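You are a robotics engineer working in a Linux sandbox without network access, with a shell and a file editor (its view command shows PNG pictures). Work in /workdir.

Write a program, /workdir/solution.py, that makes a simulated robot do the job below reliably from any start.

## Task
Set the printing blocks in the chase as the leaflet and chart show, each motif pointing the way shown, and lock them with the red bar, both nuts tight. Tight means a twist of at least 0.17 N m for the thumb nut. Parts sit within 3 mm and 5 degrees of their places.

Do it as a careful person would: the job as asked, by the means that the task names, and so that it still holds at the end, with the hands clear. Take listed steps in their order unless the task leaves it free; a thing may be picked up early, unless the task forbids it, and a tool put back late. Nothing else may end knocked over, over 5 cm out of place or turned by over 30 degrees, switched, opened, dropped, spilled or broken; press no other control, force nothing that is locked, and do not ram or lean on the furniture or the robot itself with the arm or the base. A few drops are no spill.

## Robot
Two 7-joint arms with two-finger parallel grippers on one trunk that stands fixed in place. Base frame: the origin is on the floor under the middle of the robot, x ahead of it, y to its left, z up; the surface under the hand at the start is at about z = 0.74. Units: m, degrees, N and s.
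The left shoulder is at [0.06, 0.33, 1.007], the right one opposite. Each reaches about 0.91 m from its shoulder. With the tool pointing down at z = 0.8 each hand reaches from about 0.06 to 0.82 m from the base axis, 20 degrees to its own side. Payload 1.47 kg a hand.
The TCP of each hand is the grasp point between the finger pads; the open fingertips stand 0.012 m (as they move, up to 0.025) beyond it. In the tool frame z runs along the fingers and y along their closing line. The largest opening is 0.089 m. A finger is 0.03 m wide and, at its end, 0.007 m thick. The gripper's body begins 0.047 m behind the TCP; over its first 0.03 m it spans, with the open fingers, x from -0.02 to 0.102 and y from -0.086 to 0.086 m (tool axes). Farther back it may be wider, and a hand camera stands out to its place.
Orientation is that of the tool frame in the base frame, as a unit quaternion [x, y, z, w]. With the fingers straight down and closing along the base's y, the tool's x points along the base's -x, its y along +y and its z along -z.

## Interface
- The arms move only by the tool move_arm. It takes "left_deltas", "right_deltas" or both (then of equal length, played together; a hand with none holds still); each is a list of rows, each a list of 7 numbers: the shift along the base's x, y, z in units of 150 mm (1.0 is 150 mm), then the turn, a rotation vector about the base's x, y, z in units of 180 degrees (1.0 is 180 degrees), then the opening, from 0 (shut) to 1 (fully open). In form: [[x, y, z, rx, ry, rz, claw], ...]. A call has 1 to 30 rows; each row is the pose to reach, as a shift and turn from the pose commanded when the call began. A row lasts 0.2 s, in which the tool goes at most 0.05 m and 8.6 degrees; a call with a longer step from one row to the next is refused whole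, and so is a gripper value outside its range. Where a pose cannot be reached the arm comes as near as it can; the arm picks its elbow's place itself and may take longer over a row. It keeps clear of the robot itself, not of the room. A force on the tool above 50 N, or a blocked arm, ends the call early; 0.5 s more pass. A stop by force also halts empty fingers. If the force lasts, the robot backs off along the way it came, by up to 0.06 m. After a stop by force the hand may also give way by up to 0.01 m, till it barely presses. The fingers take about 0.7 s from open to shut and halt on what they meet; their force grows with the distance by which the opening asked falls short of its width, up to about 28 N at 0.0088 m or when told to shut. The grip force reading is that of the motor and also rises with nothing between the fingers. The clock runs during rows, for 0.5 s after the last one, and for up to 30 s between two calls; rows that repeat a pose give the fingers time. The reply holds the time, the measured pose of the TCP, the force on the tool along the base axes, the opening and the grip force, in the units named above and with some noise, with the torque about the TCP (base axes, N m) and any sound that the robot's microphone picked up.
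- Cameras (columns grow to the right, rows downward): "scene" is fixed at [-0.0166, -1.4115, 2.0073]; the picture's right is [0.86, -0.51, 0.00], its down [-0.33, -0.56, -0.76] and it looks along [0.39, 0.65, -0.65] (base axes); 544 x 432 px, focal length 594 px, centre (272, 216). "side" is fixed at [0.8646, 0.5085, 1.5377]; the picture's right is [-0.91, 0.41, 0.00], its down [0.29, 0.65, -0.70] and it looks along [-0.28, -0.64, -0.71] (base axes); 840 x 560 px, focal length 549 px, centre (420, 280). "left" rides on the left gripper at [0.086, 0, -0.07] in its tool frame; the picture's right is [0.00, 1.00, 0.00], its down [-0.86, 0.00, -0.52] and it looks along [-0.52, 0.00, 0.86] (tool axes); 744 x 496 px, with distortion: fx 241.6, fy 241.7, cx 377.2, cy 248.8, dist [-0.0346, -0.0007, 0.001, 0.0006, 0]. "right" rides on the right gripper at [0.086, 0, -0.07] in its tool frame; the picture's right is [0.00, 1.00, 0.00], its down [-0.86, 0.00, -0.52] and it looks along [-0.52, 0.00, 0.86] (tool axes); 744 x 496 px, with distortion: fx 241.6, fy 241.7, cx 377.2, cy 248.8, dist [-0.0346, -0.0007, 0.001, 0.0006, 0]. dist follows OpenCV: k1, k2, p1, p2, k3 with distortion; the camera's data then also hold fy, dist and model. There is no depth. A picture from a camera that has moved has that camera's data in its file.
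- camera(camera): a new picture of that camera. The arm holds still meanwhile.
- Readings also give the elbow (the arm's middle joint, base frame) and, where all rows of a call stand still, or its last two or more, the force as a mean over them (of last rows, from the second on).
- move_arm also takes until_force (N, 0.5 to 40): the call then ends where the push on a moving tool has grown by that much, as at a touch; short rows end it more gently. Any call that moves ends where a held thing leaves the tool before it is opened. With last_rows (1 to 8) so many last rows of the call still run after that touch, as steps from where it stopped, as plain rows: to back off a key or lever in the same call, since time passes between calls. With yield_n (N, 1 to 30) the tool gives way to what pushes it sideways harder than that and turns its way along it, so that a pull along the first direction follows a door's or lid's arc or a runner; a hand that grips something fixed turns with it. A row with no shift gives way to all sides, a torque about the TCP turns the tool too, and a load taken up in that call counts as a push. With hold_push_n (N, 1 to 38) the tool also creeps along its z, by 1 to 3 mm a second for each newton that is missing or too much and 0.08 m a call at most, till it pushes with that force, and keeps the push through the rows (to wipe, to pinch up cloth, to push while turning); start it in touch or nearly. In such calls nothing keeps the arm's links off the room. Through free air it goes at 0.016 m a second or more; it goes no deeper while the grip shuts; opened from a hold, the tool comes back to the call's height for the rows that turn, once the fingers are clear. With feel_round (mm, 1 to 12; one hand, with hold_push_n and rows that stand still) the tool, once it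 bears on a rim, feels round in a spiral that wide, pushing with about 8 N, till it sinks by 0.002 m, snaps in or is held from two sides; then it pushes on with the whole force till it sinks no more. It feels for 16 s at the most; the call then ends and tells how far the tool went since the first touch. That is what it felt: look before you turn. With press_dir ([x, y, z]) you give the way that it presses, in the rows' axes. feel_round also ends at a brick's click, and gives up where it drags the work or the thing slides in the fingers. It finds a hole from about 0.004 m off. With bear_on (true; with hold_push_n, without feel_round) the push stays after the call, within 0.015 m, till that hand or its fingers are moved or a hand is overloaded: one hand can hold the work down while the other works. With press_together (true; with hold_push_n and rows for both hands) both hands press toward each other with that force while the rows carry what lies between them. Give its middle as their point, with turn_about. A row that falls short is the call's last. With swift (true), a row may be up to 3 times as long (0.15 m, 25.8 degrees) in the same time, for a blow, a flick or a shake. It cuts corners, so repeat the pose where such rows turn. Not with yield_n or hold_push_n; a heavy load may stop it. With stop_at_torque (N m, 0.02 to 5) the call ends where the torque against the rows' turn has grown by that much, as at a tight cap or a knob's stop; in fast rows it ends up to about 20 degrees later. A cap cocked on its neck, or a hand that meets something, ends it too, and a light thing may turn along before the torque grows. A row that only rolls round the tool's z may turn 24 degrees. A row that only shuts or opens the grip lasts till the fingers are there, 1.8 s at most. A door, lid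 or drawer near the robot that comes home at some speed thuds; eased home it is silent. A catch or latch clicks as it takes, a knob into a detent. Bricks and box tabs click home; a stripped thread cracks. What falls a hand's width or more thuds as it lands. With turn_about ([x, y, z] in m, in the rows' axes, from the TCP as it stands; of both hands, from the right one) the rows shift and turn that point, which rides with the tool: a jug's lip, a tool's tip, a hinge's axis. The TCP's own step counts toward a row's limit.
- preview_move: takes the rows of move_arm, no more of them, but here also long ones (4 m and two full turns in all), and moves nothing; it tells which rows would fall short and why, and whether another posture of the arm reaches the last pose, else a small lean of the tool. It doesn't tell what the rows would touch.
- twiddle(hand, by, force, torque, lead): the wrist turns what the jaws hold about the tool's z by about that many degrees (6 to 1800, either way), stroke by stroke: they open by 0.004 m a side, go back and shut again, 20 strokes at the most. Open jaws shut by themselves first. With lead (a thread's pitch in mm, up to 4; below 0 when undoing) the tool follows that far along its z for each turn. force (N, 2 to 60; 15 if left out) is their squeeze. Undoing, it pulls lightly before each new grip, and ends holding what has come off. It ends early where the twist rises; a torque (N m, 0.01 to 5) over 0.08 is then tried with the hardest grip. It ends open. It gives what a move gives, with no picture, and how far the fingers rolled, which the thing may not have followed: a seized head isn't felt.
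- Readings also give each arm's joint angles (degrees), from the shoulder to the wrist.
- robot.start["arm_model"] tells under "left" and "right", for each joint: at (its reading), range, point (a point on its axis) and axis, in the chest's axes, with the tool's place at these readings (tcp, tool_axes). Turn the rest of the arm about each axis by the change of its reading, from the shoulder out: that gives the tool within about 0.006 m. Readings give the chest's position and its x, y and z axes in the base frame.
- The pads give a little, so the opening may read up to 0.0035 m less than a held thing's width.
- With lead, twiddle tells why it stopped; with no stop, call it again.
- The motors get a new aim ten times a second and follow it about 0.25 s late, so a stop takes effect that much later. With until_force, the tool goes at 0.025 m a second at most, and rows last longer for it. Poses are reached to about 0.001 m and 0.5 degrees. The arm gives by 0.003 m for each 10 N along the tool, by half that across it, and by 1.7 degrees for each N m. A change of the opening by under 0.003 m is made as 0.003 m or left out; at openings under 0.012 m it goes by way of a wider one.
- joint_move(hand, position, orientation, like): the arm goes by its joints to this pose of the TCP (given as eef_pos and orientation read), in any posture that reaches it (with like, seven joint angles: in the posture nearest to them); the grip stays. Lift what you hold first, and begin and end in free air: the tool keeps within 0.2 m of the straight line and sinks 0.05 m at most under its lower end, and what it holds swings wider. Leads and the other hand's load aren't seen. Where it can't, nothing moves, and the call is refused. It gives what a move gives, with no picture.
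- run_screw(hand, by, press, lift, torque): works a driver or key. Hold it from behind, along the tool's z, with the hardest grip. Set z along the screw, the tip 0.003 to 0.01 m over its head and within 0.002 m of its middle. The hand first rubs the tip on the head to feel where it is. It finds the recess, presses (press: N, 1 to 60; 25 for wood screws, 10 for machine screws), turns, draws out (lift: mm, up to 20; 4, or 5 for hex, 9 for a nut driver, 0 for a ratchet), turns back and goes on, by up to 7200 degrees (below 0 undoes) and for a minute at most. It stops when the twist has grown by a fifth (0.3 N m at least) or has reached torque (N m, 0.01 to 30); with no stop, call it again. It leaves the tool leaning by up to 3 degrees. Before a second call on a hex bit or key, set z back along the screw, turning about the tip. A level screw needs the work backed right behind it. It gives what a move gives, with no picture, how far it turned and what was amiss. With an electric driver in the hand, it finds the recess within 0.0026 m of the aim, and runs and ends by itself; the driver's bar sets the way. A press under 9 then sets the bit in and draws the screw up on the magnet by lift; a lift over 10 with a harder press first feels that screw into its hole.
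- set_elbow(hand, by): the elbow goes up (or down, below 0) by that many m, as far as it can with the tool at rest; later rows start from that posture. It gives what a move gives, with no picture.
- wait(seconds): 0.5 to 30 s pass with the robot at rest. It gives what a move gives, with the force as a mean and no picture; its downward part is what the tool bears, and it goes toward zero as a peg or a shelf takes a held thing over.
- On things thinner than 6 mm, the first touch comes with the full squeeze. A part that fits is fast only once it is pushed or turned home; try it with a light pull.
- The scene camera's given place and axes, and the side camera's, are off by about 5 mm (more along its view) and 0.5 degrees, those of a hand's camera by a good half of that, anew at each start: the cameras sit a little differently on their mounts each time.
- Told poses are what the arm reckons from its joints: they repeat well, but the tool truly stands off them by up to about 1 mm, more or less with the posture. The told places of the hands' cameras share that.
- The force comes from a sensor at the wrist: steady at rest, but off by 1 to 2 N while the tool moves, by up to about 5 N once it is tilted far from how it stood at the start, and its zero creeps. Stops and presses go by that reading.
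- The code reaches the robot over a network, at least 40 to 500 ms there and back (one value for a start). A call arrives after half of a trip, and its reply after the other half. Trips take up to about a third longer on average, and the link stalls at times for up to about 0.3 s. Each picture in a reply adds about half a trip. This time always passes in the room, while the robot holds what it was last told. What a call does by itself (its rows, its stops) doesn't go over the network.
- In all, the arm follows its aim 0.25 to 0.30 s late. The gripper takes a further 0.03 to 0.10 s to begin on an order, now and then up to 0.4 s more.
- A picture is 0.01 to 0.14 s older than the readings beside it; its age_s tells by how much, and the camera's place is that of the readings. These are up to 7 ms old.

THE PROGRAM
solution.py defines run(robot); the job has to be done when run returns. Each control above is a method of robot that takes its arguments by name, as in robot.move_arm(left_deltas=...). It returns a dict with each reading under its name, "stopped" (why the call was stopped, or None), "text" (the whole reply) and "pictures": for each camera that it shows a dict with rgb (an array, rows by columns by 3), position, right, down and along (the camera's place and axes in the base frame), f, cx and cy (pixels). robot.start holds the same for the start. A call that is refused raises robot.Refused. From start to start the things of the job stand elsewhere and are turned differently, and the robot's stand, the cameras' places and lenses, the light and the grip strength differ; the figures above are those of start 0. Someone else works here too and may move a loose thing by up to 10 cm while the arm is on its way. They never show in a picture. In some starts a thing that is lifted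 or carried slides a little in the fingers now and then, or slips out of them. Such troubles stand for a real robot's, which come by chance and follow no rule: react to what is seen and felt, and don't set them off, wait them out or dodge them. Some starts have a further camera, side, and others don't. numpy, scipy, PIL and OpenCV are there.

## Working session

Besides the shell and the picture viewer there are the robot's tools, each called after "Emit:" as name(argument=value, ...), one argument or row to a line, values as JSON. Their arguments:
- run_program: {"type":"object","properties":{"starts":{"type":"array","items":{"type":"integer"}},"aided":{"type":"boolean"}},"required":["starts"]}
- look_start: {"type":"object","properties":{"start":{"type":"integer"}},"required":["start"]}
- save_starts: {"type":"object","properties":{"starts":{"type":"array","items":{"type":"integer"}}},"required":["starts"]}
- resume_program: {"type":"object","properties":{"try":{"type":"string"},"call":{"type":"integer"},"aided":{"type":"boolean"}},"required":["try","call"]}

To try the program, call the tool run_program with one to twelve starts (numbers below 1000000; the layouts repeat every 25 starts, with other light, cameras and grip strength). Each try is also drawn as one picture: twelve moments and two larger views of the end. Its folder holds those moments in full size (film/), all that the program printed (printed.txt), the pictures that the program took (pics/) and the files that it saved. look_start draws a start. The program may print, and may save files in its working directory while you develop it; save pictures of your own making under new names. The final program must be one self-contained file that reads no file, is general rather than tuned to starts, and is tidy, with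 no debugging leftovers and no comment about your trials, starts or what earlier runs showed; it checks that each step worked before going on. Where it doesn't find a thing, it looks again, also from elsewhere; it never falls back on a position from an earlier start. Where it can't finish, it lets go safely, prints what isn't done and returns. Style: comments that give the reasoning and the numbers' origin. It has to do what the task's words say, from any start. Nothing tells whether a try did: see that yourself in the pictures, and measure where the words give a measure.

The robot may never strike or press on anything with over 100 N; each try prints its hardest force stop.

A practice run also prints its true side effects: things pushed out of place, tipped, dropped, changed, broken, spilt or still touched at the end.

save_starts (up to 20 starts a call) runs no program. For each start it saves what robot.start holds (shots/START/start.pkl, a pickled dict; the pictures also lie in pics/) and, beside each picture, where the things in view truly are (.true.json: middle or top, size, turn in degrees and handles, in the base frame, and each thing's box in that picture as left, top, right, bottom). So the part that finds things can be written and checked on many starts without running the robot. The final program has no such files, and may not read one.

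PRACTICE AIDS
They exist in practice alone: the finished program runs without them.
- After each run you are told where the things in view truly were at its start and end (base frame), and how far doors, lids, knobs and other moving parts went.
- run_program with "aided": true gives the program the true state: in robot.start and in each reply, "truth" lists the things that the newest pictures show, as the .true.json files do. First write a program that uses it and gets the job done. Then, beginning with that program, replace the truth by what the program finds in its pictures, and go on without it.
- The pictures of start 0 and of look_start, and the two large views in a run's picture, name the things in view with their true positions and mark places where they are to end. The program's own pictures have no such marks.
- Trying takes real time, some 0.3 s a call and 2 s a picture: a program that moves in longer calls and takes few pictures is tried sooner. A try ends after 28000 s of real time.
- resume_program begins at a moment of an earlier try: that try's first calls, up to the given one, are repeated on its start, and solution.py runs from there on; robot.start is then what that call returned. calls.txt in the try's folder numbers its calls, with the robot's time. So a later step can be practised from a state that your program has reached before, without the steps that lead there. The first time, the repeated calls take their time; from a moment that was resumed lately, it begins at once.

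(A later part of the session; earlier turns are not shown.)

Emit:
run_program(
  starts=[30,31,32,33],
  aided=true,
)

```text
start 30: the program crashed; ended at 0 s after 0 calls; force stops 0; side effects: none; picture: runs/017_start30/film.png
truly, at the start (base frame, m): flower block middle [0.615, 0.255, 0.752], turned 27.0 degrees; leaf block middle [0.421, 0.428, 0.752], turned -9.0 degrees; tulip block middle [0.667, -0.224, 0.752], turned 103.0 degrees; half spacer middle [0.807, 0.211, 0.748], turned 77.0 degrees; tulip block middle [0.57, 0.166, 0.752], turned 131.0 degrees; flower block middle [0.81, -0.395, 0.752], turned 112.0 degrees; leaf block middle [0.677, 0.171, 0.752], turned -164.0 degrees; flower block middle [0.556, -0.487, 0.752], turned 96.0 degrees; leaf block middle [0.806, -0.299, 0.752], turned 76.0 degrees; tulip block middle [0.74, 0.311, 0.752], turned 134.0 degrees; half spacer middle [0.618, -0.376, 0.748], turned 102.0 degrees; tulip block middle [0.582, -0.304, 0.752], turned -35.0 degrees; flower block middle [0.33, -0.248, 0.752], turned 78.0 degrees; leaf block middle [0.717, 0.434, 0.752], turned 160.0 degrees; locking bar middle [0.781, 0.016, 0.751], turned -80.0 degrees; thumb nut middle [0.747, 0.183, 0.746], turned 101.0 degrees
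truly, at the end (base frame, m): flower block middle [0.615, 0.255, 0.752], turned 27.0 degrees; leaf block middle [0.421, 0.428, 0.752], turned -9.0 degrees; tulip block middle [0.667, -0.224, 0.752], turned 103.0 degrees; half spacer middle [0.807, 0.211, 0.748], turned 77.0 degrees; tulip block middle [0.57, 0.166, 0.752], turned 131.0 degrees; flower block middle [0.81, -0.395, 0.752], turned 112.0 degrees; leaf block middle [0.677, 0.171, 0.752], turned -164.0 degrees; flower block middle [0.556, -0.487, 0.752], turned 96.0 degrees; leaf block middle [0.806, -0.299, 0.752], turned 76.0 degrees; tulip block middle [0.74, 0.311, 0.752], turned 134.0 degrees; half spacer middle [0.618, -0.376, 0.748], turned 102.0 degrees; tulip block middle [0.582, -0.304, 0.752], turned -35.0 degrees; flower block middle [0.33, -0.248, 0.752], turned 78.0 degrees; leaf block middle [0.717, 0.434, 0.752], turned 160.0 degrees; locking bar middle [0.781, 0.016, 0.751], turned -80.0 degrees; thumb nut middle [0.747, 0.183, 0.746], turned 101.0 degrees
Traceback (most recent call last):
  File "solution.py", line 1440, in run
    try: _run(_Spy(robot))
         ~~~~^^^^^^^^^^^^^
  File "solution.py", line 1353, in run
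    Job(robot).do()
    ~~~~~~~~~~~~~^^
  File "solution.py", line 1346, in do
    left = list(itertools.dropwhile(self.fill, leaflet()))
  File "solution.py", line 1334, in fill
    self.get_clear()
    ~~~~~~~~~~~~~~^^
  File "solution.py", line 1421, in g
    r = f(self, *a, **k)
  File "solution.py", line 1326, in get_clear
    self.let_go()
    ~~~~~~~~~~~^^
  File "solution.py", line 1203, in let_go
    self.hand.set_opening(self.hand.opening + 2 * FINGER_GAP)
    ~~~~~~~~~~~~~~~~~~~~~^^^^^^^^^^^^^^^^^^^^^^^^^^^^^^^^^^^^
  File "solution.py", line 788, in set_opening
    self.play([self.aim])
    ~~~~~~~~~^^^^^^^^^^^^
  File "solution.py", line 692, in play
    reply = self.robot.move_arm(**{self.name + "_deltas": rows.tolist()}, **options)
  File "solution.py", line 1378, in g
    reply = f(**k); _n['call'] += 1
            ^
UnboundLocalError: cannot access local variable 'f' where it is not associated with a value

start 31: the program crashed; ended at 0 s after 0 calls; force stops 0; side effects: none; picture: runs/017_start31/film.png
truly, at the start (base frame, m): flower block middle [0.484, -0.093, 0.752], turned 179.0 degrees; leaf block middle [0.794, 0.178, 0.752], turned 101.0 degrees; tulip block middle [0.51, -0.489, 0.752], turned -133.0 degrees; half spacer middle [0.503, 0.05, 0.748], turned -54.0 degrees; tulip block middle [0.657, 0.407, 0.752], turned -111.0 degrees; flower block middle [0.465, -0.299, 0.752], turned 20.0 degrees; leaf block middle [0.584, 0.28, 0.752], turned 138.0 degrees; flower block middle [0.631, -0.444, 0.752], turned 138.0 degrees; leaf block middle [0.605, -0.247, 0.752], turned -130.0 degrees; tulip block middle [0.581, 0.187, 0.752], turned -123.0 degrees; half spacer middle [0.643, -0.372, 0.748], turned -119.0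 degrees; tulip block middle [0.713, -0.507, 0.752], turned -163.0 degrees; flower block middle [0.554, -0.315, 0.752], turned 85.0 degrees; leaf block middle [0.6, 0.114, 0.752], turned 80.0 degrees; locking bar middle [0.854, -0.01, 0.751], turned -90.0 degrees; thumb nut middle [0.415, 0.132, 0.746], turned 89.0 degrees
truly, at the end (base frame, m): flower block middle [0.484, -0.093, 0.752], turned 179.0 degrees; leaf block middle [0.794, 0.178, 0.752], turned 101.0 degrees; tulip block middle [0.51, -0.489, 0.752], turned -133.0 degrees; half spacer middle [0.503, 0.05, 0.748], turned -54.0 degrees; tulip block middle [0.657, 0.407, 0.752], turned -111.0 degrees; flower block middle [0.465, -0.299, 0.752], turned 20.0 degrees; leaf block middle [0.584, 0.28, 0.752], turned 138.0 degrees; flower block middle [0.631, -0.444, 0.752], turned 138.0 degrees; leaf block middle [0.605, -0.247, 0.752], turned -130.0 degrees; tulip block middle [0.581, 0.187, 0.752], turned -123.0 degrees; half spacer middle [0.643, -0.372, 0.748], turned -119.0 degrees; tulip block middle [0.713, -0.507, 0.752], turned -163.0 degrees; flower block middle [0.554, -0.315, 0.752], turned 85.0 degrees; leaf block middle [0.6, 0.114, 0.752], turned 80.0 degrees; locking bar middle [0.854, -0.01, 0.751], turned -90.0 degrees; thumb nut middle [0.415, 0.132, 0.746], turned 89.0 degrees
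Traceback (most recent call last):
  File "solution.py", line 1440, in run
    try: _run(_Spy(robot))
         ~~~~^^^^^^^^^^^^^
  File "solution.py", line 1353, in run
    Job(robot).do()
    ~~~~~~~~~~~~~^^
  File "solution.py", line 1346, in do
    left = list(itertools.dropwhile(self.fill, leaflet()))
  File "solution.py", line 1334, in fill
    self.get_clear()
    ~~~~~~~~~~~~~~^^
  File "solution.py", line 1421, in g
    r = f(self, *a, **k)
  File "solution.py", line 1326, in get_clear
    self.let_go()
    ~~~~~~~~~~~^^
  File "solution.py", line 1203, in let_go
    self.hand.set_opening(self.hand.opening + 2 * FINGER_GAP)
    ~~~~~~~~~~~~~~~~~~~~~^^^^^^^^^^^^^^^^^^^^^^^^^^^^^^^^^^^^
  File "solution.py", line 788, in set_opening
    self.play([self.aim])
    ~~~~~~~~~^^^^^^^^^^^^
  File "solution.py", line 692, in play
    reply = self.robot.move_arm(**{self.name + "_deltas": rows.tolist()}, **options)
  File "solution.py", line 1378, in g
    reply = f(**k); _n['call'] += 1
            ^
UnboundLocalError: cannot access local variable 'f' where it is not associated with a value

start 32: the program crashed; ended at 0 s after 0 calls; force stops 0; side effects: none; picture: runs/017_start32/film.png
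truly, at the start (base frame, m): flower block middle [0.416, 0.193, 0.752], turned -154.0 degrees; leaf block middle [0.702, 0.006, 0.752], turned 123.0 degrees; tulip block middle [0.68, -0.633, 0.752], turned -98.0 degrees; half spacer middle [0.534, 0.032, 0.748], turned 179.0 degrees; tulip block middle [0.486, 0.118, 0.752], turned 3.0 degrees; flower block middle [0.663, -0.397, 0.752], turned -161.0 degrees; leaf block middle [0.435, -0.115, 0.752], turned -4.0 degrees; flower block middle [0.686, -0.566, 0.752], turned 78.0 degrees; leaf block middle [0.767, -0.497, 0.752], turned -131.0 degrees; tulip block middle [0.789, 0.01, 0.752], turned 89.0 degrees; half spacer middle [0.627, -0.525, 0.748], turned -51.0 degrees; tulip block middle [0.457, -0.267, 0.752], turned 109.0 degrees; flower block middle [0.354, -0.217, 0.752], turned -140.0 degrees; leaf block middle [0.353, -0.039, 0.752], turned 11.0 degrees; locking bar middle [0.798, -0.168, 0.751], turned -84.0 degrees; thumb nut middle [0.591, 0.214, 0.746], turned 48.0 degrees
truly, at the end (base frame, m): flower block middle [0.416, 0.193, 0.752], turned -154.0 degrees; leaf block middle [0.702, 0.006, 0.752], turned 123.0 degrees; tulip block middle [0.68, -0.633, 0.752], turned -98.0 degrees; half spacer middle [0.534, 0.032, 0.748], turned 179.0 degrees; tulip block middle [0.486, 0.118, 0.752], turned 3.0 degrees; flower block middle [0.663, -0.397, 0.752], turned -161.0 degrees; leaf block middle [0.435, -0.115, 0.752], turned -4.0 degrees; flower block middle [0.686, -0.566, 0.752], turned 78.0 degrees; leaf block middle [0.767, -0.497, 0.752], turned -131.0 degrees; tulip block middle [0.789, 0.01, 0.752], turned 89.0 degrees; half spacer middle [0.627, -0.525, 0.748], turned -51.0 degrees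; tulip block middle [0.457, -0.267, 0.752], turned 109.0 degrees; flower block middle [0.354, -0.217, 0.752], turned -140.0 degrees; leaf block middle [0.353, -0.039, 0.752], turned 11.0 degrees; locking bar middle [0.798, -0.168, 0.751], turned -84.0 degrees; thumb nut middle [0.591, 0.214, 0.746], turned 48.0 degrees
Traceback (most recent call last):
  File "solution.py", line 1440, in run
    try: _run(_Spy(robot))
         ~~~~^^^^^^^^^^^^^
  File "solution.py", line 1353, in run
    Job(robot).do()
    ~~~~~~~~~~~~~^^
  File "solution.py", line 1346, in do
    left = list(itertools.dropwhile(self.fill, leaflet()))
  File "solution.py", line 1334, in fill
    self.get_clear()
    ~~~~~~~~~~~~~~^^
  File "solution.py", line 1421, in g
    r = f(self, *a, **k)
  File "solution.py", line 1326, in get_clear
    self.let_go()
    ~~~~~~~~~~~^^
  File "solution.py", line 1203, in let_go
    self.hand.set_opening(self.hand.opening + 2 * FINGER_GAP)
    ~~~~~~~~~~~~~~~~~~~~~^^^^^^^^^^^^^^^^^^^^^^^^^^^^^^^^^^^^
  File "solution.py", line 788, in set_opening
    self.play([self.aim])
    ~~~~~~~~~^^^^^^^^^^^^
  File "solution.py", line 692, in play
    reply = self.robot.move_arm(**{self.name + "_deltas": rows.tolist()}, **options)
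  File "solution.py", line 1378, in g
    reply = f(**k); _n['call'] += 1
            ^
UnboundLocalError: cannot access local variable 'f' where it is not associated with a value

start 33: the program crashed; ended at 0 s after 0 calls; force stops 0; side effects: none; picture: runs/017_start33/film.png
truly, at the start (base frame, m): flower block middle [0.647, 0.367, 0.752], turned 137.0 degrees; leaf block middle [0.73, 0.152, 0.752], turned -81.0 degrees; tulip block middle [0.405, -0.07, 0.752], turned -40.0 degrees; half spacer middle [0.58, 0.278, 0.748], turned 79.0 degrees; tulip block middle [0.687, 0.441, 0.752], turned -75.0 degrees; flower block middle [0.692, -0.266, 0.752], turned -35.0 degrees; leaf block middle [0.459, 0.344, 0.752], turned 19.0 degrees; flower block middle [0.819, -0.333, 0.752], turned 27.0 degrees; leaf block middle [0.37, -0.205, 0.752], turned -21.0 degrees; tulip block middle [0.456, 0.078, 0.752], turned -39.0 degrees; half spacer middle [0.532, -0.301, 0.748], turned -25.0 degrees; tulip block middle [0.602, -0.406, 0.752], turned 0.0 degrees; flower block middle [0.513, -0.176, 0.752], turned -28.0 degrees; leaf block middle [0.774, 0.223, 0.752], turned 44.0 degrees; locking bar middle [0.771, -0.003, 0.751], turned -93.0 degrees; thumb nut middle [0.514, 0.151, 0.746], turned -121.0 degrees
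truly, at the end (base frame, m): flower block middle [0.647, 0.367, 0.752], turned 137.0 degrees; leaf block middle [0.73, 0.152, 0.752], turned -81.0 degrees; tulip block middle [0.405, -0.07, 0.752], turned -40.0 degrees; half spacer middle [0.58, 0.278, 0.748], turned 79.0 degrees; tulip block middle [0.687, 0.441, 0.752], turned -75.0 degrees; flower block middle [0.692, -0.266, 0.752], turned -35.0 degrees; leaf block middle [0.459, 0.344, 0.752], turned 19.0 degrees; flower block middle [0.819, -0.333, 0.752], turned 27.0 degrees; leaf block middle [0.37, -0.205, 0.752], turned -21.0 degrees; tulip block middle [0.456, 0.078, 0.752], turned -39.0 degrees; half spacer middle [0.532, -0.301, 0.748], turned -25.0 degrees; tulip block middle [0.602, -0.406, 0.752], turned 0.0 degrees; flower block middle [0.513, -0.176, 0.752], turned -28.0 degrees; leaf block middle [0.774, 0.223, 0.752], turned 44.0 degrees; locking bar middle [0.771, -0.003, 0.751], turned -93.0 degrees; thumb nut middle [0.514, 0.151, 0.746], turned -121.0 degrees
Traceback (most recent call last):
  File "solution.py", line 1440, in run
    try: _run(_Spy(robot))
         ~~~~^^^^^^^^^^^^^
  File "solution.py", line 1353, in run
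    Job(robot).do()
    ~~~~~~~~~~~~~^^
  File "solution.py", line 1346, in do
    left = list(itertools.dropwhile(self.fill, leaflet()))
  File "solution.py", line 1334, in fill
    self.get_clear()
    ~~~~~~~~~~~~~~^^
  File "solution.py", line 1421, in g
    r = f(self, *a, **k)
  File "solution.py", line 1326, in get_clear
    self.let_go()
    ~~~~~~~~~~~^^
  File "solution.py", line 1203, in let_go
    self.hand.set_opening(self.hand.opening + 2 * FINGER_GAP)
    ~~~~~~~~~~~~~~~~~~~~~^^^^^^^^^^^^^^^^^^^^^^^^^^^^^^^^^^^^
  File "solution.py", line 788, in set_opening
    self.play([self.aim])
    ~~~~~~~~~^^^^^^^^^^^^
  File "solution.py", line 692, in play
    reply = self.robot.move_arm(**{self.name + "_deltas": rows.tolist()}, **options)
  File "solution.py", line 1378, in g
    reply = f(**k); _n['call'] += 1
            ^
UnboundLocalError: cannot access local variable 'f' where it is not associated with a value
```

```bash
cd /workdir && cat build.sh && cat dev/log.py && cat dev/stress.py && wc -l src/*.py
```

```text
#!/bin/sh
cd /workdir
case "$1" in
final) cat src/[1-9]*.py > solution.py;;
stress) cat src/[1-9]*.py dev/log.py dev/stress.py > solution.py; [ -n "$2" ] && echo "STRESS.update($2)" >> solution.py;;
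*) cat src/[1-9]*.py dev/log.py > solution.py;;
esac
python -c "import ast;ast.parse(open('solution.py').read())" && wc -l solution.py


# ======================= development logging (not part of the final program) ==================
import pickle as _pk, time as _time, traceback as _tb
_log = open('log.txt', 'w', buffering=1)
_n = dict(shot=0, call=0)
def L(*a): print(*a, file=_log)
def _p(T): return '(%.1f %.1f %.1f y%.1f t%.1f)' % (*(T[:3, 3] * 1000), yaw_of(T), tilt_of(T))
_look = Hand.look
def _logged_look(self):
    v = _look(self)
    pic = dict(right=v.told[:3,0], down=v.told[:3,1], along=v.told[:3,2], position=v.told[:3,3],
               f=v.focal[0], fy=v.focal[1], cx=v.centre[0], cy=v.centre[1], dist=v.dist)
    with open('shots.pkl', 'ab') as f:
        _pk.dump(dict(h=self.name, pic=pic, call=_n['call'], tool=self.T, opening=self.opening, mount=self.mount.copy(), table=self.table_colour), f)
    v.number = _n['shot']; _n['shot'] += 1
    L('      [shot', v.number, self.name, 'call', _n['call'], ']')
    return v
Hand.look = _logged_look
class _Spy:
    def __init__(self, robot): self._r = robot; self.start = robot.start; self.Refused = robot.Refused
    def __getattr__(self, name):
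        f = getattr(self._r, name)
        def g(**k):
            reply = f(**k); _n['call'] += 1
            if name != 'camera':
                h = k.get('hand') or ('left' if 'left_deltas' in k else 'right')
                extra = [l for l in reply['text'].split('\n') if l.strip() and not any(x in l for x in ('_eef','_ori','_ft_','_open','_grip','_joint','_elbow','chest','clock','joints allow','_mean'))]
                q = Rotation.from_quat(reply[h + '_orientation']).as_matrix()
                L('      .%d %.0fs %s %s' % (_n['call'], reply['clock'], name[:4], h[0]), '[%.1f %.1f %.1f]' % tuple(np.array(reply[h + '_eef_pos']) * 1000), 'h%.1f' % np.degrees(np.arctan2(q[1,0], q[0,0])),
                  'o%.1f g%.0f' % (reply[h + '_opening'] * 1000, reply[h + '_grip_force']), 'F', reply[h + '_ft_force'], 'tz%.3f' % reply[h + '_ft_torque'][2], np.round(reply[h + '_joint angles']).astype(int), 'e%.2f' % reply[h + '_elbow'][2],
                  'uf' if 'until_force' in k else '', ' | '.join(extra)[:300])
            elif reply.get('truth'):
                _n['truth'] = reply['truth']
                with open('truth.pkl', 'ab') as f: _pk.dump((_n['shot'], reply['truth']), f)
                odd = ['%s%s y%.0f t%.0f' % (t['name'].split()[0], np.round(np.array(t['centre']) * 1000).astype(int), t['yaw'] + 90, t['tilt']) for t in reply['truth'] if t['tilt'] > 3 and t['centre'][2] < 0.795]
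                if odd != _n.get('odd') and odd: L('      TRUE', ' '.join(odd))
                _n['odd'] = odd
            return reply
        return g
_fit = fit
def fit(views, thing, *a, **k):
    r = _fit(views, thing, *a, **k)
    if not _n.get('quiet') and (len(views) < 8 or thing.kind == 'chase'):
        d = inv(thing.T) @ r.T
        L('      fit', thing.kind, [getattr(v, 'number', -1) for v in views], 'pre %.2f score %.2f' % (thing.score, r.score), _p(r.T), 'd', np.round(d[:3, 3] * 1000, 1), np.round(np.degrees(Rotation.from_matrix(d[:3, :3]).as_rotvec()), 1))
        with open('fits.pkl', 'ab') as f:
            _pk.dump(dict(shots=[getattr(v, 'number', -1) for v in views], kind=thing.kind, T0=thing.T, T=r.T, score=r.score), f)
    return r
def _quiet(f):
    def g(*a, **k):
        _n['quiet'] = _n.get('quiet', 0) + 1
        try: return f(*a, **k)
        finally: _n['quiet'] -= 1
    return g
_held = _quiet(fit_held)
def fit_held(view, guess):
    r = _held(view, guess); d = (r.T - guess.T)[:3, 3] / MM
    L('      held', guess.kind, [view.number], '%.2f' % r.score, 'a%.1f z%.1f c%.1f' % (d @ np.cross(view.tool[:3, 1], (0, 0, 1)), d[2], d @ view.tool[:3, 1]), 'SLID' if np.linalg.norm(d) > 3 else '')
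    with open('fits.pkl', 'ab') as f: _pk.dump(dict(shots=[view.number], kind=guess.kind, T0=guess.T, T=r.T, score=r.score, held=True), f)
    return r
Table.find_strays = _quiet(Table.find_strays)
def _trace(cls, name, show=None):
    f = getattr(cls, name)
    def g(self, *a, **k):
        t = _time.process_time()
        if cls is Job: L(' ', name, *[x.name if isinstance(x, (Place, Hand)) else x.kind + _p(x.T) if isinstance(x, Thing) else '' for x in a])
        r = f(self, *a, **k)
        if show: L('   =', name, show(self, r, *a), '%.1fs' % (_time.process_time() - t))
        return r
    setattr(cls, name, g)
for _m in [m for m in vars(Job) if m[0] != '_' and m not in ('offset', 'find_chase', 'check_grip', 'use', 'see_chase', 'let_go', 'hover', 'do', 'fill', 'bring')]: _trace(Job, _m)
_trace(Job, 'offset', lambda s, r, *a: np.round(r, 1))
_trace(Hand, 'descend', lambda s, r, *a: '%.1f' % (r * 1000))
_trace(Hand, 'stroke', lambda s, r, *a: '%s %s' % (a[1], r))
_cal = calibrate
def calibrate(v):
    m, sc = _cal(v); L('   calibrate', np.round(m[:3, 3] * 1000, 1), '%.2f' % sc); return m, sc
for _m in ('find_loose', 'find_strays'): _trace(Table, _m, lambda s, r, *a: str(dict(s.missing())) + ' ' + ' '.join('%s(%.0f,%.0f,%.0f t%.0f)%.2f' % (p.kind[:2], *p.T[:3, 3] * 1000, tilt_of(p.T), p.score) for p in s.loose[::-1]))
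_trace(Table, 'next_move', lambda s, r, *a: 'direct %s cost %.1f %s %s%s lean %.0f width %.0f drop %s' % (r[1], r[0].cost, r[0].hand.name, r[0].part.kind, _p(r[0].part.T), 180 - tilt_of(r[0].grip.T), r[0].grip.width * 1000, _p(r[0].drop)))
_print = print
def print(*a, **k):
    _print(*a, **k)
    if 'file' not in k: _print('PRINT', *a, file=_log)
_run = run
def run(robot):
    try: _run(_Spy(robot))
    except BaseException:
        L(_tb.format_exc()); raise

# ---- development only: let parts fall on the way, to exercise the recovery
_rng = np.random.default_rng(int(_time.time() * 1000) % 2**31)
STRESS = dict(p=0.45, left=8, kinds=None)
_bring = Job.bring
def _dropping_bring(self, part, grip, drop):
    hand = self.hand
    poses = hand.route(raised(drop @ grip.T, HOVER))
    if STRESS['left'] and len(poses) > 6 and _rng.random() < STRESS['p'] and (not STRESS['kinds'] or part.kind in STRESS['kinds']):
        STRESS['left'] -= 1
        k = int(_rng.integers(max(3, len(poses) - 6), len(poses)))
        first = max(k - 12, 0)
        if first: hand.play(poses[:first])
        start = hand.aim; seg = (poses + poses[-1:] * 3)[first:k + 3]
        rows = [[*(T[:3, 3] - start[:3, 3]) / 0.15, *Rotation.from_matrix(T[:3, :3] @ start[:3, :3].T).as_rotvec() / np.pi,
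                 0.0 if first + i < k - 1 else (grip.width + 0.012) / FULL_OPENING] for i, T in enumerate(seg)]
        hand.read(self.robot.move_arm(**{hand.name + '_deltas': np.array(rows).tolist()})); hand.aim = hand.T
        hand.set_opening(0.0)
        raise Mishap('FORCED DROP of a %s' % part.kind)
    return _bring(self, part, grip, drop)
Job.bring = _dropping_bring
  242 src/1_shapes.py
  349 src/2_vision.py
  203 src/3_hand.py
  266 src/4_plan.py
  293 src/5_job.py
 1353 total
```

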